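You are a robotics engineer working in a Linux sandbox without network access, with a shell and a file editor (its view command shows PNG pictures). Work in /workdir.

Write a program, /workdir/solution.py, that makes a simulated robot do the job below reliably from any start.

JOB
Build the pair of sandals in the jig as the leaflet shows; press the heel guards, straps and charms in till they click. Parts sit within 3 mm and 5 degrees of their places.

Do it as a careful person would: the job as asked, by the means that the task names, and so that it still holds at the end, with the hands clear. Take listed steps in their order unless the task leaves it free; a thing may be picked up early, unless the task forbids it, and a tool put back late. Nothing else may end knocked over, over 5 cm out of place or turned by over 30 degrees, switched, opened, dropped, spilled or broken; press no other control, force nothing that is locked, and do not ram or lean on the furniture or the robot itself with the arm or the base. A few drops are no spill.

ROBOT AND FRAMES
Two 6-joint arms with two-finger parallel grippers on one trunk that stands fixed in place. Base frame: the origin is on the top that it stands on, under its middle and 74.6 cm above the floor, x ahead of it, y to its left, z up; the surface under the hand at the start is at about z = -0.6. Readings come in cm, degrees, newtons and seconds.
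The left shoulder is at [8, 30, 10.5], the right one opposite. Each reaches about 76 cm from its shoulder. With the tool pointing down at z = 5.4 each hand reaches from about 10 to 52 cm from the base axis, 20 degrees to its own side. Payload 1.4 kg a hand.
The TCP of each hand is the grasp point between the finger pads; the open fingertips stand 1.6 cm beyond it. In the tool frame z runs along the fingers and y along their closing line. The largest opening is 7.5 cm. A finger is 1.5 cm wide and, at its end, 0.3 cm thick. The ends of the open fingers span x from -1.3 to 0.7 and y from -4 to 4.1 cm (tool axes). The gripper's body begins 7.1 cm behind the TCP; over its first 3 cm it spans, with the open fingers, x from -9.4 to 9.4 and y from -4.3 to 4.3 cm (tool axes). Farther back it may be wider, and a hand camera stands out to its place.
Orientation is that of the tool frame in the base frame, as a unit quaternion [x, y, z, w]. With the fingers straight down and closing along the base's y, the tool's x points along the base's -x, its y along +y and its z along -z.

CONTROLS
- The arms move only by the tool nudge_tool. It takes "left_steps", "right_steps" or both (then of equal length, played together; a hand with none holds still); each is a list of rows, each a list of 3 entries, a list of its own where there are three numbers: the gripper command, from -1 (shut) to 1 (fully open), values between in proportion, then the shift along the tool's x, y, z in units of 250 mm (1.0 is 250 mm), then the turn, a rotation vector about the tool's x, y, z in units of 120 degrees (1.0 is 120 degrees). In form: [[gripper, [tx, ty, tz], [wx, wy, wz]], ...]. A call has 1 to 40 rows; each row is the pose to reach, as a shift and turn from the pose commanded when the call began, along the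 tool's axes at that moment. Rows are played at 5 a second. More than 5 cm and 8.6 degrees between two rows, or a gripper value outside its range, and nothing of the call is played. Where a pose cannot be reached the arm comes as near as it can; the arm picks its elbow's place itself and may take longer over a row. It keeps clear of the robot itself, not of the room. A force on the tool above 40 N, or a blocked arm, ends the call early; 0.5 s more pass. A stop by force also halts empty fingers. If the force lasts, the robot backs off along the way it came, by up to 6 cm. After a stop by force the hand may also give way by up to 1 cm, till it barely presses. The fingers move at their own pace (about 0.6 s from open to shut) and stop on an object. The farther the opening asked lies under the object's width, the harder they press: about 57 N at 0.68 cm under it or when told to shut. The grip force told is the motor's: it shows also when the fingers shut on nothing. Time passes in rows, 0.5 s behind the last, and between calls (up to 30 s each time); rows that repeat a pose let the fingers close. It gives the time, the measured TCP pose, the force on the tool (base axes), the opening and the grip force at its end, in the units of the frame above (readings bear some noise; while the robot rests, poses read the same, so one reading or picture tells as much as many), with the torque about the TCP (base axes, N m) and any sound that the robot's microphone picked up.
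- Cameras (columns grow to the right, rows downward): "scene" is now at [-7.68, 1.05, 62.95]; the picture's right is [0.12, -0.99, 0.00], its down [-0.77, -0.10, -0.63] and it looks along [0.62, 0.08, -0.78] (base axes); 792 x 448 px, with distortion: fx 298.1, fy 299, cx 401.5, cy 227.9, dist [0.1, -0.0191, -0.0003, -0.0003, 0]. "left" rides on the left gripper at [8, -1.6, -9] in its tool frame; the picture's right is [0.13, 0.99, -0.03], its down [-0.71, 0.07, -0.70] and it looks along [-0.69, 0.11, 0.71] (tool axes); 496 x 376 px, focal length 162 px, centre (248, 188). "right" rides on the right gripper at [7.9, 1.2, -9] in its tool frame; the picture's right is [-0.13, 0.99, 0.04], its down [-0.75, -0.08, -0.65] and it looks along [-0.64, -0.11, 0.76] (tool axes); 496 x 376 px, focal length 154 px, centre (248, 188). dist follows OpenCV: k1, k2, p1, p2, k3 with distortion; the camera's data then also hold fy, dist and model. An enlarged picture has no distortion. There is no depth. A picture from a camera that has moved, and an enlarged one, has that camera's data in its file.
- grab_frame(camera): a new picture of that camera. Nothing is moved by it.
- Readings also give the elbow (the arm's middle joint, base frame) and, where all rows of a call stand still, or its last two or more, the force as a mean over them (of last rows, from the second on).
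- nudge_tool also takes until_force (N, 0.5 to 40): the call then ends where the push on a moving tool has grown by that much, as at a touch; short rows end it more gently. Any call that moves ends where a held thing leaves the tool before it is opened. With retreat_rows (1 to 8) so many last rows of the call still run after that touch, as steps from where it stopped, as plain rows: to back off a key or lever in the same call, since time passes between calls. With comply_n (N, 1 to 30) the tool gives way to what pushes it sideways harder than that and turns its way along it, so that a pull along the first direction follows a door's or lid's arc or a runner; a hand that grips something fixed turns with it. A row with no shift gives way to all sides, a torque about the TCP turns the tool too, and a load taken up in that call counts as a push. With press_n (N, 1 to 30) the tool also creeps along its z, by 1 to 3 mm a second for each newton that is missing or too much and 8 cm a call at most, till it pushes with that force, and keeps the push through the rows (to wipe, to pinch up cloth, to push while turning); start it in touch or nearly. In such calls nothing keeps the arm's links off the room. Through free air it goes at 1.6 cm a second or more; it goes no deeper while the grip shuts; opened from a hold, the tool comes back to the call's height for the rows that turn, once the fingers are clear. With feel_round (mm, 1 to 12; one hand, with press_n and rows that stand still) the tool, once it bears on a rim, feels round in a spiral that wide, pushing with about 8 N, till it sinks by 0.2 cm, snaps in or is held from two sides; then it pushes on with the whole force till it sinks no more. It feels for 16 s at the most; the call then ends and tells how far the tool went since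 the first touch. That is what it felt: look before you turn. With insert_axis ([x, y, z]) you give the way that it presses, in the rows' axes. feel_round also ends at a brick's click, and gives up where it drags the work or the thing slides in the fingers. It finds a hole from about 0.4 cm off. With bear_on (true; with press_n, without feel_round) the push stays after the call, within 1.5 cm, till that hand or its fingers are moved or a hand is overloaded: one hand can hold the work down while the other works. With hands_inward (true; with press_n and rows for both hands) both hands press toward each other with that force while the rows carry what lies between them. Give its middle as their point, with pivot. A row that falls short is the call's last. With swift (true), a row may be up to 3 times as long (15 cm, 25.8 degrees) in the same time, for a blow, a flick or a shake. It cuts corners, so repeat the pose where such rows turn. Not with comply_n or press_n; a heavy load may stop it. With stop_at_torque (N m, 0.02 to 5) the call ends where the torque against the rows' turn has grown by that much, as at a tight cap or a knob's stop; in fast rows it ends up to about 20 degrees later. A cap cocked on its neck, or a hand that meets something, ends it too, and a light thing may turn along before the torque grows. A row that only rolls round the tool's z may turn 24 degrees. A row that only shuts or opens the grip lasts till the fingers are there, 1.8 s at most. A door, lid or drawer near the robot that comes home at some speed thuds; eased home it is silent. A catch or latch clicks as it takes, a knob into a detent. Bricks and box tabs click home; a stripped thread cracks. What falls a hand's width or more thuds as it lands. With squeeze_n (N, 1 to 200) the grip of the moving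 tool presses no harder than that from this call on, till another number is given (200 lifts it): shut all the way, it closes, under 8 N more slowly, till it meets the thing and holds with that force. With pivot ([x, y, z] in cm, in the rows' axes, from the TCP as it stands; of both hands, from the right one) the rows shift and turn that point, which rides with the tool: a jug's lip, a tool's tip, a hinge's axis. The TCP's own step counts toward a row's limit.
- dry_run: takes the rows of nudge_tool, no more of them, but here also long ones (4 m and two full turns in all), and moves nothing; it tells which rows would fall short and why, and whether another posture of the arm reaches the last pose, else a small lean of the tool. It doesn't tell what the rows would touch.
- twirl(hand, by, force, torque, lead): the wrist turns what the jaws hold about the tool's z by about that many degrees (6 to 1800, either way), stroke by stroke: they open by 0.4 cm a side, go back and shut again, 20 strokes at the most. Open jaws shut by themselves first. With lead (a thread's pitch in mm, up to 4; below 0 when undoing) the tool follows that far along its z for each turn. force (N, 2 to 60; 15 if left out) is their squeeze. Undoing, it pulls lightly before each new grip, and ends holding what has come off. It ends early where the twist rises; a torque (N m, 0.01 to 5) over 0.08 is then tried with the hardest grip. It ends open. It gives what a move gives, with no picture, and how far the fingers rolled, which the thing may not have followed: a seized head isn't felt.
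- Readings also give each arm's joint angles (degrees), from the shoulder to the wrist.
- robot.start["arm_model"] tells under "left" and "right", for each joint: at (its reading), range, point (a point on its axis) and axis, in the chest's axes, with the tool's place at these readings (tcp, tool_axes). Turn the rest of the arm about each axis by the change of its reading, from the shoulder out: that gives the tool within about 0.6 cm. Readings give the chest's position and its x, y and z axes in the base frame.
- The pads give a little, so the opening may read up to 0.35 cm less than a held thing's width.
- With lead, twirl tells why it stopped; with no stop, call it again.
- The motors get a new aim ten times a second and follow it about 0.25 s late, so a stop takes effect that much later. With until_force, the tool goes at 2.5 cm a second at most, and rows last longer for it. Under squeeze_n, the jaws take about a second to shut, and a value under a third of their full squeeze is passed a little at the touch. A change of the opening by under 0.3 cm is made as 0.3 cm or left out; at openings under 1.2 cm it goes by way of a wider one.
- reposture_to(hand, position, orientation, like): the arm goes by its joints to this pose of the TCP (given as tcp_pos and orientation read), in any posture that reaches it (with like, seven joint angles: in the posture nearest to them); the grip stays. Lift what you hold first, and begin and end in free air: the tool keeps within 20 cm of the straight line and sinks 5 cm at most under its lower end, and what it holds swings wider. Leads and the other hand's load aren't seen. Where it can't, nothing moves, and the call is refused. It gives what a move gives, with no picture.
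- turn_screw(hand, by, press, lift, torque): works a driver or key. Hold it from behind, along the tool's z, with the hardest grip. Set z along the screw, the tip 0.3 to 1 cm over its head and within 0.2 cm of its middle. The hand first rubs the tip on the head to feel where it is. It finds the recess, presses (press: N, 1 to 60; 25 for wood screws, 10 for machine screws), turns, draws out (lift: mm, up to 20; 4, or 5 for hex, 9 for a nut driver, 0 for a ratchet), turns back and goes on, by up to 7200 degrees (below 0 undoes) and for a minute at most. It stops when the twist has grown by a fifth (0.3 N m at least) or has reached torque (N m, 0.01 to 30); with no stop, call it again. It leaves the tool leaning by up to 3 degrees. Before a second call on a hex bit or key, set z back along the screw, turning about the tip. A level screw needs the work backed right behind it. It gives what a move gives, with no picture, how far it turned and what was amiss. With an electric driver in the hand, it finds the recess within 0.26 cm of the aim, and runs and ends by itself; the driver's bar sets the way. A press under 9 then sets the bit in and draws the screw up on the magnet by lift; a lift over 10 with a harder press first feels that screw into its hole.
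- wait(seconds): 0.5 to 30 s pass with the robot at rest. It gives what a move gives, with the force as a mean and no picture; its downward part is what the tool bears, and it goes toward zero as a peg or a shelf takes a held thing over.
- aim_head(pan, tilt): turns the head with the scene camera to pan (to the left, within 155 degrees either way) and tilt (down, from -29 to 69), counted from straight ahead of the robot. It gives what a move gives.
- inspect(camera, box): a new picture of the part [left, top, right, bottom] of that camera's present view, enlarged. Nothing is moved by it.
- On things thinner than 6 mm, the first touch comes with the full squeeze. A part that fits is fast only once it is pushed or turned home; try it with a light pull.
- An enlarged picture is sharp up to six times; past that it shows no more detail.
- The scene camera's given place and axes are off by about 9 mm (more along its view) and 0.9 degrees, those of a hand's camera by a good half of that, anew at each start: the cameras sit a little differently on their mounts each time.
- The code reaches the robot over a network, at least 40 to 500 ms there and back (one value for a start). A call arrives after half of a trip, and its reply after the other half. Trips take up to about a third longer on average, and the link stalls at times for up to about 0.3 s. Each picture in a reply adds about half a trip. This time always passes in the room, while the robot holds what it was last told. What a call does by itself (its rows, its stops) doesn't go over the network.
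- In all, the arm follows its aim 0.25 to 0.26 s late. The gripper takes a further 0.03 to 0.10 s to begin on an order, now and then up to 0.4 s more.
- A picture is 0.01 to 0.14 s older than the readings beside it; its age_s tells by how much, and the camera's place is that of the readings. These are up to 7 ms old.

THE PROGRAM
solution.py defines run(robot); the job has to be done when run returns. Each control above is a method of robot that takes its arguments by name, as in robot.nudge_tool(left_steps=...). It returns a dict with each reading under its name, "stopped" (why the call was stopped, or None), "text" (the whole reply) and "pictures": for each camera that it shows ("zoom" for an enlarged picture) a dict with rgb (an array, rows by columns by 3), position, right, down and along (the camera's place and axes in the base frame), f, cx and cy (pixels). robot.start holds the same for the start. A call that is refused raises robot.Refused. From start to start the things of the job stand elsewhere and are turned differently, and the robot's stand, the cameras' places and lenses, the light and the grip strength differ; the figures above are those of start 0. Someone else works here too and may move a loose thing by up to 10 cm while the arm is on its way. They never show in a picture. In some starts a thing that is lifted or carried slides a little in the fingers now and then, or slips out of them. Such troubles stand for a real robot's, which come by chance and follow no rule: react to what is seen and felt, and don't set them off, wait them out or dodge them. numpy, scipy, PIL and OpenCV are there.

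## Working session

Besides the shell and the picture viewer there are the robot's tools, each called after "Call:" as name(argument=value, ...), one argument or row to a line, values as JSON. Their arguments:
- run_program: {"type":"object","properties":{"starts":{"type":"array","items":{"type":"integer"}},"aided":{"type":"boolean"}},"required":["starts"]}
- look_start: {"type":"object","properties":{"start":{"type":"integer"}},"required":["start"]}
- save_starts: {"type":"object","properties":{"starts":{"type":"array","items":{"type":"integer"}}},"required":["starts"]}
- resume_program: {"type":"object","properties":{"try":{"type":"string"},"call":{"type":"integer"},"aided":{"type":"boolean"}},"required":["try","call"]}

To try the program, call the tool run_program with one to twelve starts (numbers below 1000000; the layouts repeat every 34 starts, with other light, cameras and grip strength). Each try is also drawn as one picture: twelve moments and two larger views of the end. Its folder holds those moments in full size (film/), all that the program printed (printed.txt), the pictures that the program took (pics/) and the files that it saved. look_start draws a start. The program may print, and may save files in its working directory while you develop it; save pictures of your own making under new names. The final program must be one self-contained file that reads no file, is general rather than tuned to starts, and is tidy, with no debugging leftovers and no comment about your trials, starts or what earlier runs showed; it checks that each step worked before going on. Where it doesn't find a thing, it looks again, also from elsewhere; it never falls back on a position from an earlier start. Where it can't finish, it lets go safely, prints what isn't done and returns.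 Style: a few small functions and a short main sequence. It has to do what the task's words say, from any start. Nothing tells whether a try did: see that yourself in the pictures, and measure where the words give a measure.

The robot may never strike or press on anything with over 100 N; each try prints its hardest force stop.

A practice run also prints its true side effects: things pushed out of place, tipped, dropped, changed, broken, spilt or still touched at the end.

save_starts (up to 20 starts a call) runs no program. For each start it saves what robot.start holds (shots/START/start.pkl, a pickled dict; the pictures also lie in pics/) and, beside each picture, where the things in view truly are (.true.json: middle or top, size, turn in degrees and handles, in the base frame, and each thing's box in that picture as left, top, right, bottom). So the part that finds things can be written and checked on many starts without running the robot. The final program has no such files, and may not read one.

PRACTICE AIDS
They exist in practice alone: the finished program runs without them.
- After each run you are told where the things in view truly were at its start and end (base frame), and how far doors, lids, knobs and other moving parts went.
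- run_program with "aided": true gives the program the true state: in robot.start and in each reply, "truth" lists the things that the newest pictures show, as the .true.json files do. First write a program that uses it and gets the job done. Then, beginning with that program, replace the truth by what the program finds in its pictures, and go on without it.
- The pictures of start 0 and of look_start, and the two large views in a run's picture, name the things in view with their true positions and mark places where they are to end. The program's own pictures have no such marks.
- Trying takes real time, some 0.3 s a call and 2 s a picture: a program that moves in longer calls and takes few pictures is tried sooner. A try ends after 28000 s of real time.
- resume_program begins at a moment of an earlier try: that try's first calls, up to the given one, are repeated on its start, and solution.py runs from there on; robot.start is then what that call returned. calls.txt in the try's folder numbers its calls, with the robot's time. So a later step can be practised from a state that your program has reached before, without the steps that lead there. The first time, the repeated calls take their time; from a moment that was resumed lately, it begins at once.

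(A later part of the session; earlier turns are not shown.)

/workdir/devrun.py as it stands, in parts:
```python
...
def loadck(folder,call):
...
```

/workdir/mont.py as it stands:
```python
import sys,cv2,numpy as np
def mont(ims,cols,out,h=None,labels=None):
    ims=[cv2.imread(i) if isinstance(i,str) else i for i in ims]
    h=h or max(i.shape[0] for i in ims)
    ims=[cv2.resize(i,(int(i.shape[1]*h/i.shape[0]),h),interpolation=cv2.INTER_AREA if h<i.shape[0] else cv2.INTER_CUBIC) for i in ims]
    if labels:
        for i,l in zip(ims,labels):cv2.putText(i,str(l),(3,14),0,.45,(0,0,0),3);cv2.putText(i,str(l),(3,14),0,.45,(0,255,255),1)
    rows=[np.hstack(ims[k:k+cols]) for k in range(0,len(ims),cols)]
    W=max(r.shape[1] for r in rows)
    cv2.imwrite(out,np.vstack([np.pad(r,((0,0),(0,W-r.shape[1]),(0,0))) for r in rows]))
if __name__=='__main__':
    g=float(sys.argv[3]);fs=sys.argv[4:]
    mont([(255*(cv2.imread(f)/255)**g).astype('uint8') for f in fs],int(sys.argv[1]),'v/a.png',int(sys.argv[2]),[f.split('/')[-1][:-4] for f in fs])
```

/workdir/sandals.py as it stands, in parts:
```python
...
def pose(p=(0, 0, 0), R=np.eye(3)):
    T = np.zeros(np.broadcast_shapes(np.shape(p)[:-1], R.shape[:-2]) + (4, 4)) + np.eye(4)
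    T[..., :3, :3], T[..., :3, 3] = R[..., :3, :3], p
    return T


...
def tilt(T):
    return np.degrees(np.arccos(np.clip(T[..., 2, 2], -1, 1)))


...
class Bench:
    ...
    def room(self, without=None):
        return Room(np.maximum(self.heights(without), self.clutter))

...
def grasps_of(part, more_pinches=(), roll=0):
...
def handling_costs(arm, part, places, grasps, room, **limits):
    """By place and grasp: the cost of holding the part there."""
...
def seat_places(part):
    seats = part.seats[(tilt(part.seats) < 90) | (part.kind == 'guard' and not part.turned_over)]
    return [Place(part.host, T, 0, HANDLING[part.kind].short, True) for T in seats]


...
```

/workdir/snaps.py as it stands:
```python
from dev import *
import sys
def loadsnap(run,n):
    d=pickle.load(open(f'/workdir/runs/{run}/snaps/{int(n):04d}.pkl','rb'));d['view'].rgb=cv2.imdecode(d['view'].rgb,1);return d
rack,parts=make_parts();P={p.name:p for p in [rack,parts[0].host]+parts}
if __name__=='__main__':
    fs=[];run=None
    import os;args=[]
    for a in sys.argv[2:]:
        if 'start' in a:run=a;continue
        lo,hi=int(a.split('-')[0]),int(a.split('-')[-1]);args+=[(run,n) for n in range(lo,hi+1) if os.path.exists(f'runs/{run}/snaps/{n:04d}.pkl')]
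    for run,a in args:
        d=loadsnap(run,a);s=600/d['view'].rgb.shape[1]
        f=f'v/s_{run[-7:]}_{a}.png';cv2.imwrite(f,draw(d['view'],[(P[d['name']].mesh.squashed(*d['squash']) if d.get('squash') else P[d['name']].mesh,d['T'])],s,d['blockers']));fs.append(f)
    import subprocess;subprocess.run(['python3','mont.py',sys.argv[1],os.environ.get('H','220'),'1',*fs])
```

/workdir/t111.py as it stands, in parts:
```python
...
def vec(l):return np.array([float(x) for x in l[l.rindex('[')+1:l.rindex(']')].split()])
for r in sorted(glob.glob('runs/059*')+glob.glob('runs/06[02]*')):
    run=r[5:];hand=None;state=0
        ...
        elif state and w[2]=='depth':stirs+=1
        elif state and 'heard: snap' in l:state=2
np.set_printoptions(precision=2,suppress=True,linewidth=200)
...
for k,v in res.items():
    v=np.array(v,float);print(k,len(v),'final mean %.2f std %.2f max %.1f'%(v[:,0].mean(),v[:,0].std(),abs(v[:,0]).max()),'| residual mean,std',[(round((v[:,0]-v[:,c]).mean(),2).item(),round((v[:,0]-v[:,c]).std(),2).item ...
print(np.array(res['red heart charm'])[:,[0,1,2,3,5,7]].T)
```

```bash
cd /workdir; cat > t112.py <<'E'
import glob,sys,re
rows=[]
for r in sorted(glob.glob('runs/%s*'%sys.argv[1])):
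    cur=None;side='?'
    for l in open(r+'/log.txt'):
        w=l.split()
        if len(w)>6 and w[2]=='direct':side=w[6][0];tool=l[l.index('tool'):].split()[2];wd=l[l.index(' w '):].split()[1]
        if len(w)>3 and w[2]=='yaw' and 'ball' not in l:
            if w[3]=='entered':cur=[w[5],r[-3:],side,tool,wd];rows.append(cur)
            if cur and cur[0]==w[5]:cur.append('| %s %.2f t%5.1f sup%5.1f seen%5.1f'%(w[3][0],float(w[7]),float(w[9]),float(w[11]),float(w[13])))
for c in sorted(rows):print(*c)
E
python3 t112.py 063
```

```text
cloud 512 r 6.0 1.15 | e 0.77 t -0.6 sup -0.5 seen -0.8 | p 0.84 t -0.6 sup -0.8 seen -0.9 | s 0.90 t -0.5 sup  0.0 seen -0.0
cloud 515 r 6.0 1.15 | e 0.80 t  0.0 sup -0.1 seen  0.6 | p 0.81 t  0.0 sup  0.2 seen  1.3 | s 0.77 t -0.1 sup  0.0 seen  0.7
cloud 516 l 0.0 1.15 | e 0.92 t -0.8 sup -0.6 seen -0.8 | p 0.91 t -0.8 sup -0.7 seen -0.8 | s 0.91 t -1.2 sup  0.0 seen -1.2
cloud 519 l 0.0 1.15 | e 0.87 t  0.4 sup  0.3 seen  0.1 | p 0.87 t  0.4 sup  0.5 seen  0.2 | s 0.77 t  0.5 sup  0.0 seen  0.2
cloud 521 l 6.0 1.15 | e 0.83 t  0.8 sup  0.8 seen  0.1 | p 0.85 t  0.8 sup  0.8 seen  0.2 | s 0.91 t  0.9 sup  0.0 seen  0.1
cloud 528 l 0.0 1.15 | e 0.75 t  1.1 sup  1.0 seen -0.2 | p 0.78 t  1.1 sup  0.5 seen -0.4 | s 0.88 t  0.2 sup  0.0 seen -1.1
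cloud 530 l 0.0 1.15 | e 0.88 t  0.0 sup  0.1 seen  0.0 | p 0.90 t  0.0 sup -0.1 seen -0.0 | s 0.86 t  0.2 sup  0.0 seen -0.9
cloud 531 l 0.0 1.15 | e 0.87 t  0.3 sup  0.4 seen  0.5 | p 0.86 t  0.3 sup  0.2 seen  0.2 | s 0.88 t  0.6 sup  0.0 seen  0.1
cloud 535 l 0.0 1.15 | e 0.90 t -0.4 sup -0.3 seen -0.3 | p 0.89 t -0.4 sup -0.4 seen -0.5 | s 0.92 t -0.3 sup  0.0 seen -1.2
cloud 540 l 0.0 1.15 | e 0.86 t  0.6 sup  0.6 seen  0.6 | p 0.87 t  0.6 sup  0.5 seen  0.6 | s 0.86 t  0.3 sup  0.0 seen  0.3
cloud 542 l 0.0 1.15 | e 0.78 t  0.5 sup  0.5 seen  0.1 | p 0.89 t  0.5 sup  0.5 seen  0.6 | s 0.73 t  0.4 sup  0.0 seen  1.0
diamond 512 r 12.0 1.37 | e 0.98 t -0.2 sup -0.4 seen -0.6 | p 0.97 t -0.2 sup -0.3 seen -0.3 | s 0.77 t  0.1 sup  0.0 seen -0.6
diamond 515 r 6.0 1.37 | e 0.95 t  1.1 sup  1.2 seen  1.3 | p 0.96 t  1.1 sup  1.6 seen  1.9 | s 0.77 t  1.2 sup  0.0 seen  0.2
diamond 516 r 0.0 1.37 | e 0.96 t -0.4 sup -0.4 seen -0.6 | p 0.97 t -0.4 sup -0.3 seen -0.3 | s 0.79 t -1.2 sup  0.0 seen -2.3
diamond 519 r 18.0 1.37 | e 0.97 t -0.3 sup -0.1 seen  0.1 | p 0.97 t -0.3 sup -0.1 seen  0.1 | s 0.82 t -0.5 sup  0.0 seen  0.2
diamond 521 l 6.0 1.37 | e 0.98 t  0.5 sup  0.6 seen  0.3 | p 0.98 t  0.5 sup  0.6 seen  0.7 | s 0.74 t  0.7 sup  0.0 seen  2.6
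diamond 528 l 18.0 1.37 | e 0.96 t -0.7 sup -0.5 seen -0.5 | p 0.95 t -0.7 sup -0.9 seen -0.7 | s 0.75 t -1.1 sup  0.0 seen  2.0
diamond 530 l 6.0 1.37 | e 0.91 t -0.8 sup -0.9 seen -0.4 | p 0.90 t -0.8 sup -1.3 seen -1.3 | s 0.82 t -0.9 sup  0.0 seen  0.0
diamond 531 l 12.0 1.37 | e 0.95 t -0.7 sup -0.9 seen -0.9 | p 0.94 t -0.7 sup -0.8 seen -1.1 | s 0.85 t -0.6 sup  0.0 seen -1.9
diamond 535 l 6.0 1.37 | e 0.96 t  0.6 sup  0.4 seen  0.4 | p 0.94 t  0.6 sup  0.5 seen  0.6 | s 0.89 t  0.8 sup  0.0 seen  1.9
diamond 540 l 0.0 1.37 | e 0.97 t  0.2 sup  0.2 seen -0.3 | p 0.97 t  0.2 sup -0.2 seen -0.5 | s 0.77 t  0.1 sup  0.0 seen  1.8
diamond 542 l 0.0 1.37 | e 0.93 t  1.0 sup  0.9 seen  1.1 | p 0.93 t  1.0 sup  0.9 seen  0.7 | s 0.80 t  0.5 sup  0.0 seen  1.2
flower 512 r 12.0 1.53 | e 0.79 t  0.8 sup  0.8 seen  2.1 | p 0.82 t  0.8 sup  0.5 seen  1.6 | s 0.80 t  0.5 sup  0.0 seen -0.0
flower 515 r 18.0 1.53 | e 0.74 t  1.1 sup  1.2 seen  1.4 | p 0.74 t  1.1 sup  0.6 seen  1.3 | s 0.81 t  1.2 sup  0.0 seen -0.3
flower 516 r 18.0 1.56 | e 0.79 t -0.5 sup -0.5 seen -0.4 | p 0.84 t -0.5 sup -0.2 seen -0.2 | s 0.92 t -0.7 sup  0.0 seen -0.3
flower 519 l 12.0 1.53 | e 0.77 t -0.8 sup -0.7 seen -0.4 | p 0.78 t -0.8 sup -0.9 seen -0.6 | s 0.88 t -1.1 sup  0.0 seen -0.2
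flower 521 l 12.0 1.53 | e 0.86 t  1.1 sup  1.2 seen  2.3 | p 0.88 t  1.1 sup  0.6 seen  1.8 | s 0.87 t  0.3 sup  0.0 seen  1.8
flower 528 r 0.0 1.53 | e 0.71 t -0.5 sup -0.5 seen -0.8 | p 0.74 t -0.5 sup -0.5 seen -0.5 | s 0.77 t -0.3 sup  0.0 seen -1.9
flower 530 l 0.0 1.53 | e 0.87 t -1.0 sup -1.0 seen -1.3 | p 0.86 t -1.0 sup -0.7 seen -1.0 | s 0.92 t -0.7 sup  0.0 seen -0.7
flower 531 r 6.0 1.53 | e 0.79 t -0.2 sup -0.2 seen -0.3 | p 0.80 t -0.2 sup -0.2 seen -0.3 | s 0.90 t -0.2 sup  0.0 seen -0.2
flower 535 l 36.0 1.53 | e 0.91 t  0.5 sup  0.7 seen  1.4 | p 0.92 t  0.5 sup  0.7 seen  1.6 | s 0.84 t  0.0 sup  0.0 seen  3.0
flower 540 l 6.0 1.53 | e 0.79 t -0.1 sup -0.0 seen  0.2 | p 0.73 t -0.1 sup  0.1 seen  0.1 | s 0.91 t -0.2 sup  0.0 seen  0.3
flower 542 l 6.0 1.53 | e 0.81 t  0.8 sup  1.0 seen  0.2 | p 0.67 t  0.8 sup  1.1 seen  1.0 | s 0.90 t  0.8 sup  0.0 seen  0.4
heart 512 r 18.0 1.64 | e 0.88 t -0.0 sup  0.0 seen  1.4 | p 0.88 t -0.0 sup -0.3 seen  1.7 | s 0.95 t  0.8 sup  0.0 seen  2.9
heart 515 r 18.0 1.64 | e 0.90 t  1.0 sup  1.0 seen  0.8 | p 0.81 t  1.0 sup  1.1 seen  0.3 | s 0.91 t  0.9 sup  0.0 seen  2.6
heart 516 r 18.0 1.64 | e 0.86 t -0.8 sup -0.8 seen  0.5 | p 0.86 t -0.8 sup -0.7 seen  0.5 | s 0.94 t -0.2 sup  0.0 seen  1.7
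heart 519 l 18.0 1.64 | e 0.77 t -0.7 sup -0.9 seen -0.4 | p 0.78 t -0.7 sup -0.9 seen -0.2 | s 0.94 t -0.7 sup  0.0 seen  1.4
heart 521 l 18.0 1.64 | e 0.79 t  0.7 sup  0.6 seen -0.2 | p 0.84 t  0.7 sup  0.8 seen  0.4 | s 0.94 t  1.1 sup  0.0 seen -3.3
heart 528 l 36.0 1.64 | e 0.96 t -0.7 sup -0.4 seen -0.0 | p 0.96 t -0.7 sup -0.5 seen -0.3 | s 0.94 t -0.7 sup  0.0 seen  0.5
heart 530 l 18.0 1.64 | e 0.85 t -0.8 sup -0.8 seen  0.1 | p 0.71 t -0.8 sup -0.8 seen  1.6 | s 0.93 t -1.0 sup  0.0 seen  1.3
heart 531 r 18.0 1.64 | e 0.85 t -0.8 sup -0.5 seen  0.4 | p 0.88 t -0.8 sup -0.8 seen -0.6 | s 0.95 t -0.2 sup  0.0 seen  0.7
heart 535 l 18.0 1.64 | e 0.82 t  0.6 sup  0.8 seen  3.1 | p 0.83 t  0.6 sup  0.8 seen  2.3 | s 0.95 t  0.4 sup  0.0 seen  2.2
heart 540 l 18.0 1.64 | e 0.82 t  0.2 sup  0.0 seen  1.2 | p 0.74 t  0.2 sup  0.1 seen  1.5 | s 0.94 t  0.0 sup  0.0 seen  2.4
heart 542 l 36.0 1.64 | e 0.98 t  0.1 sup  0.3 seen -0.0 | p 0.97 t  0.1 sup  0.3 seen -0.0 | s 0.93 t  0.6 sup  0.0 seen -2.1
star 512 r 12.0 1.6 | e 0.73 t  0.1 sup  0.0 seen  0.0 | p 0.73 t  0.1 sup  0.1 seen  0.4 | s 0.82 t  0.5 sup  0.0 seen  1.4
star 515 r 12.0 1.6 | e 0.76 t  0.3 sup  0.2 seen  0.4 | p 0.77 t  0.3 sup  0.2 seen  0.3 | s 0.82 t  0.1 sup  0.0 seen  1.8
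star 516 l 6.0 1.6 | e 0.80 t -1.2 sup -1.5 seen -0.6 | p 0.82 t -1.2 sup -1.1 seen  0.0 | s 0.82 t -1.1 sup  0.0 seen -0.1
star 519 l 0.0 1.6 | e 0.77 t  0.5 sup  0.6 seen  0.3 | p 0.75 t  0.5 sup  0.7 seen  0.4 | s 0.70 t  0.6 sup  0.0 seen -0.2
star 521 l 12.0 1.6 | e 0.72 t  0.2 sup  0.3 seen  0.5 | p 0.72 t  0.2 sup  0.6 seen  1.1 | s 0.76 t  0.4 sup  0.0 seen  1.1
star 528 r 6.0 1.6 | e 0.80 t  0.1 sup  0.3 seen  0.6 | p 0.81 t  0.1 sup  0.4 seen  0.7 | s 0.78 t  0.4 sup  0.0 seen  0.3
star 530 l 0.0 1.6 | e 0.73 t  0.8 sup  0.9 seen  0.7 | p 0.75 t  0.8 sup  1.1 seen  1.2 | s 0.77 t  0.7 sup  0.0 seen  0.7
star 531 l 0.0 1.6 | e 0.77 t  0.9 sup  0.8 seen  0.4 | p 0.80 t  0.9 sup  1.2 seen  1.2 | s 0.78 t  0.6 sup  0.0 seen  1.4
star 535 l 42.0 1.6 | e 0.79 t  0.1 sup  0.1 seen -0.2 | p 0.82 t  0.1 sup  0.1 seen  0.1 | s 0.77 t -0.2 sup  0.0 seen  1.1
star 540 l 6.0 1.6 | e 0.86 t  0.1 sup  0.3 seen  0.4 | p 0.83 t  0.1 sup  0.2 seen  0.3 | s 0.83 t  0.2 sup  0.0 seen -0.2
star 542 l 18.0 1.6 | e 0.77 t  0.0 sup  0.1 seen  0.9 | p 0.79 t  0.0 sup  0.2 seen  0.9 | s 0.81 t -0.1 sup  0.0 seen  1.9
```

```bash
cd /workdir; cat > t113.py <<'E'
"""closing direction in the charm's frame vs yaw seen after seating"""
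import sys,glob,collections
from snaps import *
res=collections.defaultdict(list)
def vec(l):return np.array([float(x) for x in l[l.rindex('[')+1:l.rindex(']')].split()])
for r in sorted(glob.glob('runs/059*')+glob.glob('runs/06[023]*')):
    run=r[5:];hand=None;state=0
    for l in open(r+'/log.txt'):
        w=l.split()
        if len(w)<4:continue
        if w[2]=='direct' and 'charm' in l:state=1;hand=None;name=' '.join(w[3:6]);side=w[6];last=None
        elif w[2] in('aside','=='):state=0
        elif w[2]=='misfit' and state and hand and last is not None:
            d=loadsnap(run,hand);g=inv(d['T'])@d['tool'];state=0
            res[name].append((round(np.degrees(np.arctan2(g[1,1],g[0,1]))%180),last,side[0],run[-3:]))
        elif state and w[2]=='refit' and name in l:
            if state==1:hand=int(w[0])
            elif float(w[6])>.6:last=vec(l)[5]
        elif state and 'heard: snap' in l:state=2
for k,v in res.items():
    if 'ball' in k:continue
    print(k);by=collections.defaultdict(list)
    for a,y,s,r in v:by[int(round(a/9)*9)%180].append(y)
    for a in sorted(by):print('  ',a,len(by[a]),'mean %.2f std %.2f'%(np.mean(by[a]),np.std(by[a])),np.round(by[a],1))
E
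OPENBLAS_NUM_THREADS=1 python3 t113.py; sed -n 1,219p src/2_*.py
```

```text
white cloud charm
   54 1 mean -10.95 std 0.00 [-11.]
   90 40 mean -0.78 std 1.36 [ 3.7 -0.6  0.4 -2.  -0.7 -1.  -2.3 -1.2 -1.  -3.1 -0.5  2.3 -1.7 -3.  -0.5 -4.  -2.1 -1.3 -0.3 -2.2 -0.3 -0.7  0.  -2.6 -0.  -0.4 -0.4 -1.3 -1.4  0.4  0.8  0.  -0.2
 -0.8 -1.3 -1.1 -0.6 -0.9 -0.   0.5]
yellow star charm
   18 14 mean 0.50 std 0.65 [ 1.   0.8 -0.1  0.8  0.8  0.4 -0.4  0.9  1.8  1.  -0.8  0.7 -0.   0.1]
   54 1 mean 0.78 std 0.00 [0.8]
   90 3 mean -0.74 std 1.87 [-1.9 -2.2  1.9]
   126 3 mean -0.61 std 1.68 [-2.8 -0.4  1.3]
   162 14 mean 0.38 std 0.82 [ 1.4 -0.1 -1.3  1.  -0.4 -0.3  0.3 -0.3  1.2  0.5  1.7  1.   0.8 -0.4]
green diamond charm
   0 1 mean 1.43 std 0.00 [1.4]
   45 11 mean 1.16 std 1.79 [ 2.1  1.8  5.2  0.8  0.9  1.8  2.7 -0.7 -1.1  0.7 -1.4]
   54 1 mean 1.10 std 0.00 [1.1]
   135 27 mean 1.26 std 1.62 [ 1.7  2.4  0.9 -1.1  5.4  3.   2.  -1.   0.8 -1.9  1.6 -0.4  2.9  1.2  2.2  2.5  0.9  0.9 -1.3  2.9 -1.1  1.9  3.1  0.9  1.1  1.7  0.7]
red heart charm
   0 34 mean 1.13 std 1.88 [ 1.   0.2  0.6  3.1  2.2  3.2  1.6  1.   3.7  0.2  2.5  3.1  2.9 -2.1  0.5  3.1 -1.2  1.4 -2.4  0.4 -3.4  1.4  2.   2.1  0.4  2.2  1.7  1.9  2.  -4.4  2.3  1.   1.8
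  2.4]
   9 1 mean 1.43 std 0.00 [1.4]
purple flower charm
   18 2 mean 0.32 std 0.24 [0.6 0.1]
   54 11 mean 0.14 std 0.86 [ 1.8  0.4 -0.1 -0.8  0.7 -0.4  0.7  0.3 -1.6  0.   0.5]
   90 2 mean 3.08 std 0.40 [3.5 2.7]
   99 2 mean -0.73 std 1.06 [-1.8  0.3]
   126 15 mean 0.19 std 1.15 [ 0.1 -2.4  0.7  1.8 -0.8  0.2  1.4  1.5  0.4 -0.   1.  -0.5 -1.5  1.5 -0.5]
   135 1 mean 1.22 std 0.00 [1.2]
   162 2 mean 2.23 std 2.23 [ 4.5 -0. ]


# ------------------------------------------------------------------ the jig and the parts (right foot)

JIG_TOP, POCKET_FLOOR, SOLE_HEIGHT = .98, .37, 2.09
POCKET = smooth(np.array([
    (-.2, -8.65), (1.45, -8.4), (2.75, -7.12), (3.12, -5.05), (3.35, -2.03), (3.58, .98), (3.6, 4.01), (3.01, 6.46),
    (1.53, 8.13), (-.4, 8.58), (-2.18, 7.96), (-3.24, 6.32), (-3.55, 3.97), (-3.48, 1.01), (-3.26, -1.99),
    (-3.06, -5), (-2.75, -6.99), (-1.76, -8.24)]), 54)
SOLE, HEEL, ROUND_AT, SQUARE_AT = grow(POCKET, -.11), (0, -5.65), (0, -5.42), (0, 3.18)
RECESS_DEPTH, WELL_DEPTH = .5, 1.29
TOE = np.array([(2.53, 6.1), (2.13, 6.81), (1.53, 7.43), (.815, 7.84), (-.1, 8.02), (-1.05, 7.9), (-1.88, 7.48),
                (-2.53, 6.63)])
STRAP_SLOT = np.array([(2.53, 1.33), (2.93, 1.33), (2.93, 5.43), (2.53, 5.43)])
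GUARD_SLOT = np.vstack([arc(2.52, 186.7, 353.3, 11, HEEL), arc(2.15, 352.2, 187.8, 11, HEEL)])
FLANK = np.vstack([GUARD_SLOT[11], (2.53, -1.45), STRAP_SLOT])
RECESS = np.vstack([FLANK, TOE, mirror(FLANK), GUARD_SLOT[:11]])
BED = grow(np.vstack([FLANK[1], TOE, FLANK[1] * (-1, 1), GUARD_SLOT[:10:-1]]), -.075)
LETTERS = {'left': [(-.36, -6.15), (.4, -6.15), (.4, -5.86), (0, -5.86), (0, -4.22), (-.36, -4.22)],
           'right': [(-.45, -6.15), (-.1, -6.15), (-.1, -5.3), (.1, -5.3), (.1, -6.15), (.47, -6.15), (.47, -4.4),
                     (.3, -4.22), (-.45, -4.22)]}
PLATE, BOLTS = rounded(21, 21, .5), np.array([(-11.65, 0, 0), (11.65, 0, 0)])
POCKETS = POCKET + (5, 0), mirror(POCKET + (5, 0))
JIG = Mesh([prism(PLATE, POCKET_FLOOR, JIG_TOP), prism(PLATE, 0, POCKET_FLOOR - .001),
            *(cavity(o, POCKET_FLOOR, JIG_TOP) for o in POCKETS)], .5,
           lambda p: abs(p[:, 2] - POCKET_FLOOR + .001) > 1e-4)
BED_HEIGHT, CUSHION_HEIGHT, GUARD_HEIGHT, STRAP_HEIGHT, RACK_HEIGHT = .85, .7, 3.56, 4.56, 1.29
HEAD, PEG, PEG_WIDTH = .8, .6, .48  # a charm's head is this high, its peg this long and wide
ROUND, SQUARE = circle(1.484, 24), rounded(3.37, 2.97, .78)
RACK_HOLES = [(3.6 * k - 9, 0) for k in range(6)]


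def sole_mesh(flip):
    def shown(points):
        on_floor = [cv2.pointPolygonTest(flip(BED).astype('f'), point[:2], True) > -.2 for point in points]
        return (abs(points[:, 2] + WELL_DEPTH + .001) > 1e-4) & (on_floor | (abs(points[:, 2] + RECESS_DEPTH) > 1e-4))
    wells = [cavity(o, -WELL_DEPTH, -RECESS_DEPTH)
             for o in (circle(1.555, 20, ROUND_AT), rounded(3.49, 3.12, .86) + SQUARE_AT)]
    slots = [cavity(grow(o, -.002), -WELL_DEPTH - .001, -RECESS_DEPTH)
             for o in (STRAP_SLOT, mirror(STRAP_SLOT), GUARD_SLOT)]
    layers = [prism(flip(SOLE), -WELL_DEPTH, 0), prism(flip(SOLE), -SOLE_HEIGHT, -WELL_DEPTH - .001)]
    return Mesh([*layers, cavity(flip(RECESS), -RECESS_DEPTH, 0), *wells, *slots], .25, shown,
                [ring(flip(RECESS), -RECESS_DEPTH)])


def footbed_mesh(flip, letter):
    return Mesh([prism(flip(BED), 0, BED_HEIGHT), cavity(np.array(letter), BED_HEIGHT - .005, BED_HEIGHT)], .25)


def guard_mesh():
    section = np.array([(2.215, GUARD_HEIGHT), (2.485, GUARD_HEIGHT), (2.485, 0), (2.215, 0)])
    return Mesh([loft(*[np.c_[np.outer(section[:, 0], way), section[:, 1]] for way in arc(1, 190.2, 349.8, 13)])], .15)


def strap_mesh():
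    ways = np.vstack([(1, 0), arc(1, 0, 90, 7)])
    half = np.vstack([(2.92, 1.24), ways[1:] * (2, 1.96) + (.92, STRAP_HEIGHT - 1.96)])
    outer = np.vstack([half, mirror(half)])
    inner = outer - .36 * np.vstack([ways, mirror(ways)])
    band = loft(*[np.array([(o[0], -2.8, o[1]), (o[0], 2.8, o[1]), (i[0], 2.8, i[1]), (i[0], -2.8, i[1])])
                  for o, i in zip(outer, inner)])
    tabs = [prism(rounded(.33, 3.98, .01, 2) + (x, .4), 0, 1.241) for x in (-2.735, 2.735)]
    holes = [cavity(circle(.265, 12, (0, y)), STRAP_HEIGHT - .005, STRAP_HEIGHT) for y in (-1.9, 0, 1.9)]
    return Mesh([band, *tabs, *holes], .2, lambda p: abs(p[:, 2] - 1.241) > 1e-4)


def rack_mesh():
    holes = [cavity(circle(.255, 12, at), RACK_HEIGHT - .005, RACK_HEIGHT) for at in RACK_HOLES]
    return Mesh([prism(rounded(21.94, 2.8, .03, 2), 0, RACK_HEIGHT), *holes], .2)


def charm_mesh(outline):
    peg = loft(ring(circle(.138, 12), -PEG), *(ring(circle(PEG_WIDTH / 2, 12), z) for z in (.19 - PEG, .001)))
    return Mesh([prism(outline, 0, HEAD), peg], .08, lambda p: abs(p[:, 2] - .001) > 1e-4)


def both_halves(half):
    """A closed outline from its right half, which runs from the heel end to the toe end."""
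    return np.vstack([half, mirror(half[1:-1])])


def five_times(half):
    """A five-fold outline from half a sector, which runs from a notch to the point at the toe end."""
    sector = np.vstack([half, mirror(half[1:-1])])
    return np.vstack([sector @ turn('z', 72 * k)[:2, :2].T for k in range(5)])


CHARMS = {
    'cloud': both_halves(np.array([(0, -.49), (.621, -.49), (.81, -.396), (.896, -.195), (.898, -.02),
                                   (.697, .195), (.487, .226), (.435, .454), (.221, .616), (0, .659)])),
    'ball': circle(.78, 24),
    'star': five_times(np.array([(.309, .425), (.077, .842), (0, .878)])),
    'diamond': rounded(1.37, 1.37, .195, 3) @ turn('z', 45)[:2, :2],
    'heart': both_halves(np.array([(0, -.773), (.086, -.69), (.742, .021), (.819, .256), (.745, .524), (.52, .7),
                                   (.226, .703), (0, .531)])),
    'flower': five_times(np.array([(.323, .446), (.293, .632), (.169, .764), (0, .815)]))}
ALLOWANCES = {'heart': -.5, 'cloud': .8}  # degrees; these turn a little in the fingers while they are pressed in


def stable_rests(mesh, symmetry):
    """Directions, in a shape's own frame, that may point down while it lies at rest."""
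    planes = ConvexHull(mesh.hull).equations
    normals, depths = planes[:, :3], -planes @ (*mesh.centre_of_mass, 1)
    feet = mesh.centre_of_mass + normals * depths[:, None]
    stable = ((feet @ normals.T + planes[:, 3]).max(1) < .02) & (depths < 2.2 * depths.min() + .1)
    rests = []
    for normal in normals[stable][np.argsort(depths[stable])]:
        if all((symmetry[:, :3, :3] @ normal @ rest).max() < .9 for rest in rests):
            rests.append(normal)
    return rests


def steadiness(mesh, rest):
    """By how many degrees a shape can be tipped before it falls off this rest."""
    points = move(righted(rest), mesh.hull - mesh.centre_of_mass)
    foot = points[points[:, 2] < points[:, 2].min() + .003 * mesh.size]
    return np.degrees(np.arctan2((foot[:, :2] @ circle(1).T).max(0).min(), -foot[0, 2]))


def orientations(rests, symmetry, step):
    """Turns that lay a shape on each of these rests at all headings, leaving out look-alikes."""
    turns = []
    for rest in rests:
        alike = (symmetry[:, :3, :3] @ rest @ rest > .999).sum()
        turns += list(turn('z', np.arange(0, 360 / alike, step)) @ righted(rest))
    return np.array(turns)


def folds(count):
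    return turn('z', np.arange(count) * 360 / count)


class Part:
    """A thing on the table. Its place is `seat` in the frame of its `host`, which it enters by `entry` cm."""

    def __init__(self, name, kind, mesh, colour, symmetry=folds(1), host=None, seat=None, entry=0., outlines=None):
        self.name, self.kind, self.mesh, self.colour, self.symmetry = name, kind, mesh, colour, symmetry
        self.host, self.seat, self.entry, self.outlines = host, seat, entry, outlines
        self.rests = stable_rests(mesh, symmetry) if kind in ('guard', 'strap', 'charm') else [np.array([0, 0, -1.])]
        self.rests += [np.array([0, -1., 0])] * (kind == 'rack')
        self.T, self.presses, self.misses = None, 0, 0
        self.last_places, self.wrong_places, self.hints, self.searches, self.sights = [], [], [], [], []
        self.failed_holds, self.made_way = [], []
        self.placed = self.clicked = self.confirmed = self.seen_closely = self.carried = self.turned_over = False

    @property
    def middle(self):
        return move(self.T, self.mesh.middle)

    @property
    def seats(self):
        """Its place as it may be turned there, all looking alike."""
        return self.host.T @ self.seat @ self.symmetry

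    @property
    def outline(self):
        """The ground that it covers."""
        return cv2.convexHull(move(self.T, self.mesh.hull)[:, :2].astype('f'))[:, 0]

    def distance_to(self, points):
        """From the ground that it covers to the nearest of the points; below 0 for one inside."""
        outline = self.outline
        return -max(cv2.pointPolygonTest(outline, (float(p[0]), float(p[1])), True) for p in points)

    def may_be_at(self, point):
        """False where it was looked for in vain, and for a white part at the jig's bolts, which look much like it."""
        return all(norm((point - at)[:2]) > 1.5
                   for at in self.wrong_places + list(BOLTS) * (self.colour == 'white' and not self.carried))

    def follow_hint(self, least):
        """Supposes that it lies where something looked most like it."""
        score, spot = max((hint for hint in self.hints if self.may_be_at(hint[1])), key=lambda hint: hint[0],
                          default=(0, None))
        if score > least and self.mesh.size < 5:
            self.T = self.poses_at(spot + (0, 0, .6), 360)[0]

    def lose(self):
        (self.last_places if self.confirmed else self.wrong_places).append(self.middle * (1, 1, 0))
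        self.last_places = self.last_places or self.wrong_places[:1]
        self.wrong_places = [] if self.confirmed else self.wrong_places
        self.T, self.confirmed, self.seen_closely = None, False, False

    def look_alike(self, T, like):
        """Of the poses that look the same as T, the one that is turned least from `like`."""
        return T @ self.symmetry[norm(angles(inv(like) @ T @ self.symmetry), axis=1).argmin()]

    def poses_at(self, point, step, rests=None):
        """All the ways it may lie with its middle at the point."""
        return pose(point) @ orientations(rests or self.rests, self.symmetry, step) @ pose(-self.mesh.middle)


def make_parts():
    """The rack, and the parts in the order of the leaflet."""
    jig = Part('jig', 'jig', JIG, 'dark')
    jig.T, jig.placed = np.eye(4), True
    feet = [('left', mirror, -5, 'orange', [('cloud', 'white', 1), ('ball', 'blue', 24), ('star', 'yellow', 5)]),
            ('right', np.array, 5, 'teal', [('diamond', 'green', 4), ('heart', 'red', 1), ('flower', 'purple', 5)])]
    cushions = ('round', ROUND, 'blue', 24, ROUND_AT), ('square', SQUARE, 'pink', 2, SQUARE_AT)
    either_end = np.array([np.eye(4), lift(GUARD_HEIGHT) @ turn('y', 180)])
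    either_face = np.array([np.eye(4), lift(CUSHION_HEIGHT) @ turn('y', 180)])
    parts = []
    for foot, flip, x, colour, charms in feet:
        sole = Part(foot + ' sole', 'sole', sole_mesh(flip), 'white', folds(1),
                    jig, pose((x, 0, POCKET_FLOOR + SOLE_HEIGHT)), .6, [flip(SOLE), flip(RECESS)])
        footbed = Part(foot + ' footbed', 'footbed', footbed_mesh(flip, LETTERS[foot]), 'cream', folds(1),
                       sole, lift(-RECESS_DEPTH), RECESS_DEPTH, [flip(BED)])
        guard = Part(colour + ' heel guard', 'guard', guard_mesh(), colour, either_end,
                     sole, pose((0, -5.63, -1.26)), 1.26)
        strap = Part(colour + ' strap', 'strap', strap_mesh(), colour, folds(1), sole, pose((0, 2.98, -1.24)), 1.24)
        parts += [sole, footbed, guard, strap]
        for name, outline, shade, count, at in cushions:
            mesh, symmetry = Mesh([prism(outline, 0, CUSHION_HEIGHT)], .12), folds(count)[:, None] @ either_face
            parts.append(Part('%s %s cushion' % (foot, name), 'cushion', mesh, shade, symmetry.reshape(-1, 4, 4),
                              sole, pose((*at, .05 - WELL_DEPTH)), .75))
        for y, (name, shade, count) in zip((-1.9, 0, 1.9), charms):
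            parts.append(Part('%s %s charm' % (shade, name), 'charm', charm_mesh(CHARMS[name]), shade, folds(count),
                              strap, pose((0, y, STRAP_HEIGHT)) @ turn('z', ALLOWANCES.get(name, 0)), PEG))
    parts.sort(key=lambda part: ('sole', 'cushion', 'footbed', 'guard', 'strap', 'charm').index(part.kind))
    return Part('rack', 'rack', rack_mesh(), 'dark', folds(2)), parts
```

```bash
cd /workdir; ls v | grep -i leaf; ls pics | head -20; ls runs | head -5
```

```text
002_start1
004_start0
005_start0
006_start0
007_start0
```

```bash
cd /workdir; python3 mont.py 3 420 1 runs/005_start0/pics/00[3-8]_zoom.png
```

```text
Traceback (most recent call last):
  File "/workdir/mont.py", line 13, in <module>
    mont([(255*(cv2.imread(f)/255)**g).astype('uint8') for f in fs],int(sys.argv[1]),'v/a.png',int(sys.argv[2]),[f.split('/')[-1][:-4] for f in fs])
                ~~~~~~~~~~~~~^~~~
TypeError: unsupported operand type(s) for /: 'NoneType' and 'int'
```

View /workdir/v/a.png

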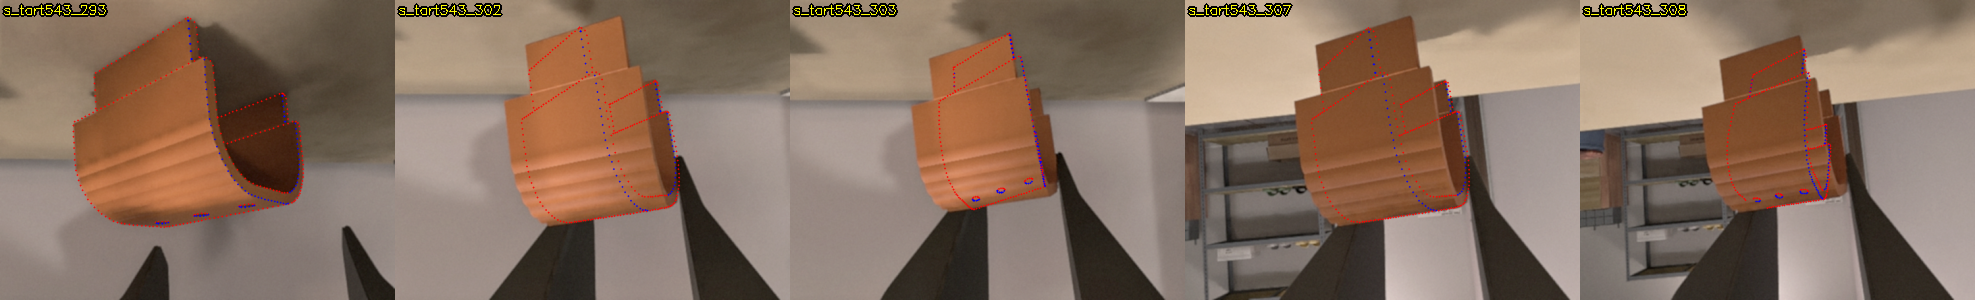

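```bash
cd /workdir; cat t102.py; grep -n "==" runs/063_start521/log.txt | tail -9; cat > t114.py <<'E'
"""which pinches are possible at the seats of the charms, for a given order"""
import sys,glob,collections,devrun
from sandals import *
for run in sys.argv[1:]:
    cks=sorted(glob.glob('runs/%s/ck*.pkl'%run))
    b=devrun.loadck(run,int(cks[-1][-8:-4]))
    for idx,present in ((16,()),(16,(15,)),(15,()),(15,(16,)),(17,(15,16)),(13,(12,)),(14,(12,13))):
        keep={i:b.parts[i].T for i in range(12,18)}
        for i in (range(15,18) if idx>14 else range(12,18)):
            if i not in present and i!=idx:b.parts[i].T=None
        p=b.parts[idx];room=b.room(p);g=grasps_of(p);out=[]
        for arm in b.arms:
            c=handling_costs(arm,p,seat_places(p)[:1],g,room)[0];ok=np.isfinite(c)
            ang=np.round(np.degrees(np.arctan2(g.pose[:,1,1],g.pose[:,0,1]))%180).astype(int)%180
            tl=np.round(180-tilt(g.pose)).astype(int)
            out.append(arm.side[0]+' '+' '.join('%d:%d(t%d,c%.1f)'%(a,(ok&(ang==a)).sum(),tl[ok&(ang==a)].min(),c[ok&(ang==a)].min()) for a in np.unique(ang[ok])[:5]))
        print(run[-3:],p.name.split()[1],present,*out,sep=' | ')
        for i in keep:b.parts[i].T=keep[i]
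E
OPENBLAS_NUM_THREADS=1 python3 t114.py 063_start521 063_start512 063_start528 063_start535 2>&1 | grep -v Warn
```

```text
import sys,pickle,devrun,time
from sandals import *
np.set_printoptions(precision=2,suppress=True,linewidth=200)
A=sys.argv[1:]
for ck,sn in zip(A[2::2],A[3::2]):
    b=devrun.loadck(A[0],int(ck));p=b.parts[int(A[1])]
    b.confirm(p,pickle.load(open('runs/%s/snaps/%04d.pkl'%(A[0],int(sn)),'rb'))['T'] if sn!='0' else p.T)
    room=b.room(p)
    print(ck,p.middle,'ways',[len(ways_to_take(a,p,room).pose) for a in b.arms],'makeshift',[sum(len(ways_to_take(a,p,room,g).pose) for a in b.arms) for g in makeshift_grasps(p)])
    s=best_slide(b,p)
    if s:print('   slide',s[0].side,s[2],180-tilt(s[1]),s[1][2,1])
547:853 2047s == right footbed real 1494 cpu 89
551:856 2053s == orange strap real 1498 cpu 89
580:895 2148s == teal strap real 1582 cpu 91
610:937 2257s == white cloud charm real 1679 cpu 94
702:1079 2615s == blue ball charm real 1944 cpu 135
727:1111 2692s == yellow star charm real 2020 cpu 140
754:1142 2761s == green diamond charm real 2077 cpu 144
785:1177 2843s == red heart charm real 2148 cpu 148
829:1233 2976s == purple flower charm real 2251 cpu 156
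521 | heart | () | l 0:58(t6,c3.1) 18:60(t6,c3.1) 54:140(t0,c3.0) 72:96(t0,c4.0) 90:124(t0,c2.5) | r 0:18(t30,c7.4) 18:14(t36,c7.4) 54:22(t30,c7.2) 72:22(t30,c7.3) 90:22(t30,c6.3)
521 | heart | (15,) | l 0:58(t6,c3.1) 18:60(t6,c3.1) 162:58(t6,c3.1) | r 0:18(t30,c7.8) 18:14(t36,c7.6)
521 | diamond | () | l 0:64(t6,c3.2) 45:132(t0,c2.3) 90:153(t0,c3.0) 135:60(t6,c2.3) | r 0:28(t24,c7.1) 45:22(t30,c6.3) 90:22(t30,c7.2)
521 | diamond | (16,) | l 0:64(t6,c3.2) 45:34(t0,c3.3) 135:10(t6,c3.3) | r 0:28(t24,c7.1) 45:4(t48,c8.0)
521 | flower | (15, 16) | l 0:46(t12,c3.2) 9:46(t12,c3.5) 18:38(t12,c2.8) 27:19(t12,c4.0) 153:19(t12,c3.8) | r 0:20(t30,c8.2) 9:8(t42,c8.3) 18:12(t36,c7.0) 27:4(t36,c9.0)
521 | ball | (12,) | l 0:62(t6,c2.4) 9:62(t6,c3.1) 18:60(t6,c3.1) 27:55(t6,c3.5) 36:46(t6,c3.5) | r 
521 | star | (12, 13) | l 0:50(t6,c3.2) 18:49(t6,c2.8) 162:49(t6,c2.8) | r 
512 | heart | () | l 126:4(t48,c8.4) | r 0:60(t6,c3.1) 18:62(t6,c3.1) 54:92(t6,c3.3) 72:142(t0,c3.3) 90:108(t0,c3.0)
512 | heart | (15,) | l  | r 0:60(t6,c3.1) 18:62(t6,c3.1) 162:60(t6,c3.1)
512 | diamond | () | l 135:4(t48,c7.7) | r 0:64(t6,c3.1) 45:64(t6,c2.3) 90:204(t0,c3.3) 135:60(t6,c2.3)
512 | diamond | (16,) | l 135:2(t48,c8.8) | r 0:64(t6,c3.1) 45:12(t6,c3.3) 135:10(t6,c3.3)
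512 | flower | (15, 16) | l  | r 0:46(t12,c3.1) 9:46(t12,c3.5) 18:38(t12,c2.8) 27:19(t12,c3.8) 153:19(t12,c3.8)
512 | ball | (12,) | l 0:21(t30,c6.9) 135:6(t30,c7.5) 144:18(t30,c7.4) 153:19(t30,c7.5) 162:16(t36,c7.6) | r 0:56(t6,c2.4) 9:56(t6,c3.1) 18:54(t6,c3.1) 27:49(t6,c3.5) 36:40(t6,c3.5)
512 | star | (12, 13) | l 0:18(t30,c8.0) 162:12(t36,c7.0) | r 0:46(t12,c3.3) 18:43(t12,c2.8) 162:43(t12,c2.9)
528 | heart | () | l 0:36(t12,c3.8) 18:92(t6,c3.1) 54:26(t18,c4.5) 72:76(t6,c3.5) 90:38(t12,c2.9) | r 0:94(t0,c2.6) 18:92(t0,c2.5) 54:94(t0,c2.7) 72:94(t0,c2.7) 90:94(t0,c1.8)
528 | heart | (15,) | l 0:36(t12,c3.8) 18:54(t6,c3.5) 162:42(t12,c3.5) | r 0:94(t0,c2.6) 18:92(t0,c2.8) 162:166(t0,c2.8)
528 | diamond | () | l 0:50(t12,c3.4) 90:42(t12,c3.4) 135:46(t12,c2.5) | r 0:128(t0,c2.6) 45:94(t0,c1.7) 90:100(t0,c2.6) 135:264(t0,c1.7)
528 | diamond | (16,) | l 0:50(t12,c3.4) 135:8(t12,c3.5) | r 0:128(t0,c2.6) 45:14(t0,c3.3) 135:53(t0,c2.4)
528 | flower | (15, 16) | l 0:32(t18,c4.4) 9:29(t18,c5.6) 18:28(t6,c3.8) 27:7(t30,c8.5) 153:15(t18,c4.6) | r 0:90(t0,c2.5) 9:90(t0,c3.1) 18:66(t0,c2.2) 27:27(t0,c3.6) 153:47(t0,c3.6)
528 | ball | (12,) | l 0:78(t0,c2.1) 9:78(t0,c2.8) 18:82(t0,c2.9) 27:111(t0,c3.1) 36:86(t0,c2.9) | r 0:104(t6,c2.4) 9:62(t6,c3.1) 18:60(t6,c3.1) 27:55(t6,c3.3) 36:46(t6,c3.3)
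528 | star | (12, 13) | l 0:60(t6,c2.9) 18:68(t0,c2.5) 162:55(t6,c2.5) | r 0:86(t6,c3.2) 18:55(t6,c2.8) 162:85(t0,c2.6)
535 | heart | () | l 0:60(t6,c2.9) 18:68(t0,c2.9) 54:220(t0,c2.7) 72:200(t0,c2.7) 90:154(t0,c2.1) | r 0:18(t30,c7.4) 18:22(t24,c7.0) 54:28(t24,c7.0) 72:28(t24,c7.0) 90:22(t30,c6.3)
535 | heart | (15,) | l 0:60(t6,c2.9) 18:68(t0,c2.9) 162:60(t6,c2.9) | r 0:18(t30,c7.4) 18:22(t24,c7.0) 162:4(t48,c8.9)
535 | diamond | () | l 0:80(t0,c3.0) 45:224(t0,c1.7) 90:167(t0,c2.9) 135:76(t0,c2.1) | r 0:22(t30,c7.2) 45:28(t24,c6.0) 90:28(t24,c6.9)
535 | diamond | (16,) | l 0:80(t0,c3.0) 45:48(t0,c2.4) 135:12(t0,c3.3) | r 0:22(t30,c7.2) 45:4(t48,c8.0)
535 | flower | (15, 16) | l 0:60(t6,c3.1) 9:60(t6,c3.5) 18:48(t6,c2.8) 27:23(t6,c3.8) 153:23(t6,c3.8) | r 0:12(t36,c7.3) 9:18(t30,c7.6) 18:17(t30,c6.7) 27:7(t30,c7.7) 171:12(t24,c8.3)
535 | ball | (12,) | l 0:78(t0,c2.1) 9:78(t0,c2.7) 18:76(t0,c2.9) 27:75(t0,c2.9) 36:68(t0,c2.9) | r 9:2(t54,c9.4) 18:4(t48,c8.5) 27:4(t48,c8.1) 36:8(t42,c8.0) 45:2(t42,c8.5)
535 | star | (12, 13) | l 0:76(t0,c2.9) 18:69(t0,c2.5) 162:69(t0,c2.5) | r 18:4(t48,c8.6)
```

```bash
cd /workdir; for r in 521 542 512 519; do echo $r; W=150 ./L 063_start$r "SLANT\|travelled" | grep "heart" | tail -12; done; cat snaps.py
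```

```text
521
1207 refit red heart .81 [.07 .07 -. -.61 .36 .21]
1212 gripped red heart width 1.46 of 1.64 force 50.4 [-.02 .02 . .01 . .03]
1214 refit red heart .77 [.02 -.03 -.02 -1.29 -.73 .25]
1214 put red heart teal strap .78 lean .0 grasp off [.12 -. .07 .06 -1.46 .3]
1217 refit red heart .77 [-. -.02 .02 .7 .29 .26]
1225 refit red heart .79 [.01 -.02 . -1.2 .39 -.8]
1225 yaw entered red heart .79 target .65 supposed .61 seen -.18 False
1229 refit red heart .84 [.01 -.01 -. -.28 .15 -.48]
1229 yaw pressed red heart .84 target .65 supposed .84 seen .36 True
1233 refit red heart .94 [.01 -.03 .04 .77 .45 -4.43]
1233 yaw seated red heart .94 target 1.15 supposed .0 seen -3.27 True
1233 misfit red heart .03 .06 4.43 clicked True
542
1272 refit red heart .98 [-.01 -.01 . .16 -.03 -.33]
1272 yaw entered red heart .98 target .14 supposed .31 seen -.02 False
1275 refit red heart .97 [-.01 -.01 -. .11 .02 -.34]
1275 yaw pressed red heart .97 target .14 supposed .31 seen -.02 False
1279 refit red heart .93 [-.03 .06 .1 -.15 . -2.69]
1279 yaw seated red heart .93 target .61 supposed .0 seen -2.08 False
1279 misfit red heart .07 .1 2.69 clicked False
1282 refit red heart .93 [.1 -.1 .04 .85 .11 .17]
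1288 gripped red heart width 1.5 of 1.57 force 57.6 [-.02 .01 . .02 . .02]
1289 refit red heart .93 [-.02 -.09 -. -.03 -.67 -.48]
1298 rec red heart .68 [-.06 -.06 .06 .56 .22 .14] tilt .65 low 5.25 
1298 misfit red heart .09 .08 .11 clicked True
512
1149 refit red heart .84 [.03 .11 . -.07 -.54 -.02]
1152 gripped red heart width 1.47 of 1.64 force 50.9 [.03 .04 .01 -. .01 -.09]
1154 refit red heart .85 [-.03 -.11 . -1.97 .55 -1.4]
1154 put red heart teal strap .31 lean .0 grasp off [.03 .05 -.14 .46 -2.02 -1.5]
1157 refit red heart .76 [-.01 -.01 .01 .71 .29 -1.12]
1162 refit red heart .88 [.01 -.01 .01 .01 .04 1.34]
1162 yaw entered red heart .88 target -.02 supposed .01 seen 1.35 False
1166 refit red heart .88 [.01 -.01 .01 .26 .03 2.02]
1166 yaw pressed red heart .88 target -.02 supposed -.29 seen 1.73 True
1170 refit red heart .95 [.02 .01 -. .59 .5 2.15]
1170 yaw seated red heart .95 target .79 supposed .0 seen 2.94 True
1170 misfit red heart .03 .01 2.15 clicked True
519
1117 refit red heart .76 [.01 .01 -. .31 .16 .05]
1120 gripped red heart width 1.48 of 1.64 force 54.7 [.02 .08 .05 .04 -.21 .04]
1122 refit red heart .79 [.03 .04 -.06 -.34 -.35 .08]
1122 put red heart teal strap .22 lean .0 grasp off [.01 .04 -.01 -.1 -.7 .02]
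1125 refit red heart .79 [. -. .01 .78 -.29 .1]
1134 refit red heart .77 [. -.02 . -.35 -.24 .48]
1134 yaw entered red heart .77 target -.71 supposed -.86 seen -.38 False
1138 refit red heart .78 [. -.01 . .17 -.37 .7]
1138 yaw pressed red heart .78 target -.71 supposed -.86 seen -.17 True
1142 refit red heart .94 [.01 .02 -. 1.11 .45 2.05]
1142 yaw seated red heart .94 target -.7 supposed .0 seen 1.35 True
1142 misfit red heart .02 .02 2.05 clicked True
from dev import *
import sys
def loadsnap(run,n):
    d=pickle.load(open(f'/workdir/runs/{run}/snaps/{int(n):04d}.pkl','rb'));d['view'].rgb=cv2.imdecode(d['view'].rgb,1);return d
rack,parts=make_parts();P={p.name:p for p in [rack,parts[0].host]+parts}
if __name__=='__main__':
    fs=[];run=None
    import os;args=[]
    for a in sys.argv[2:]:
        if 'start' in a:run=a;continue
        lo,hi=int(a.split('-')[0]),int(a.split('-')[-1]);args+=[(run,n) for n in range(lo,hi+1) if os.path.exists(f'runs/{run}/snaps/{n:04d}.pkl')]
    for run,a in args:
        d=loadsnap(run,a);s=600/d['view'].rgb.shape[1]
        f=f'v/s_{run[-7:]}_{a}.png';cv2.imwrite(f,draw(d['view'],[(P[d['name']].mesh.squashed(*d['squash']) if d.get('squash') else P[d['name']].mesh,d['T'])],s,d['blockers']));fs.append(f)
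    import subprocess;subprocess.run(['python3','mont.py',sys.argv[1],os.environ.get('H','220'),'1',*fs])
```

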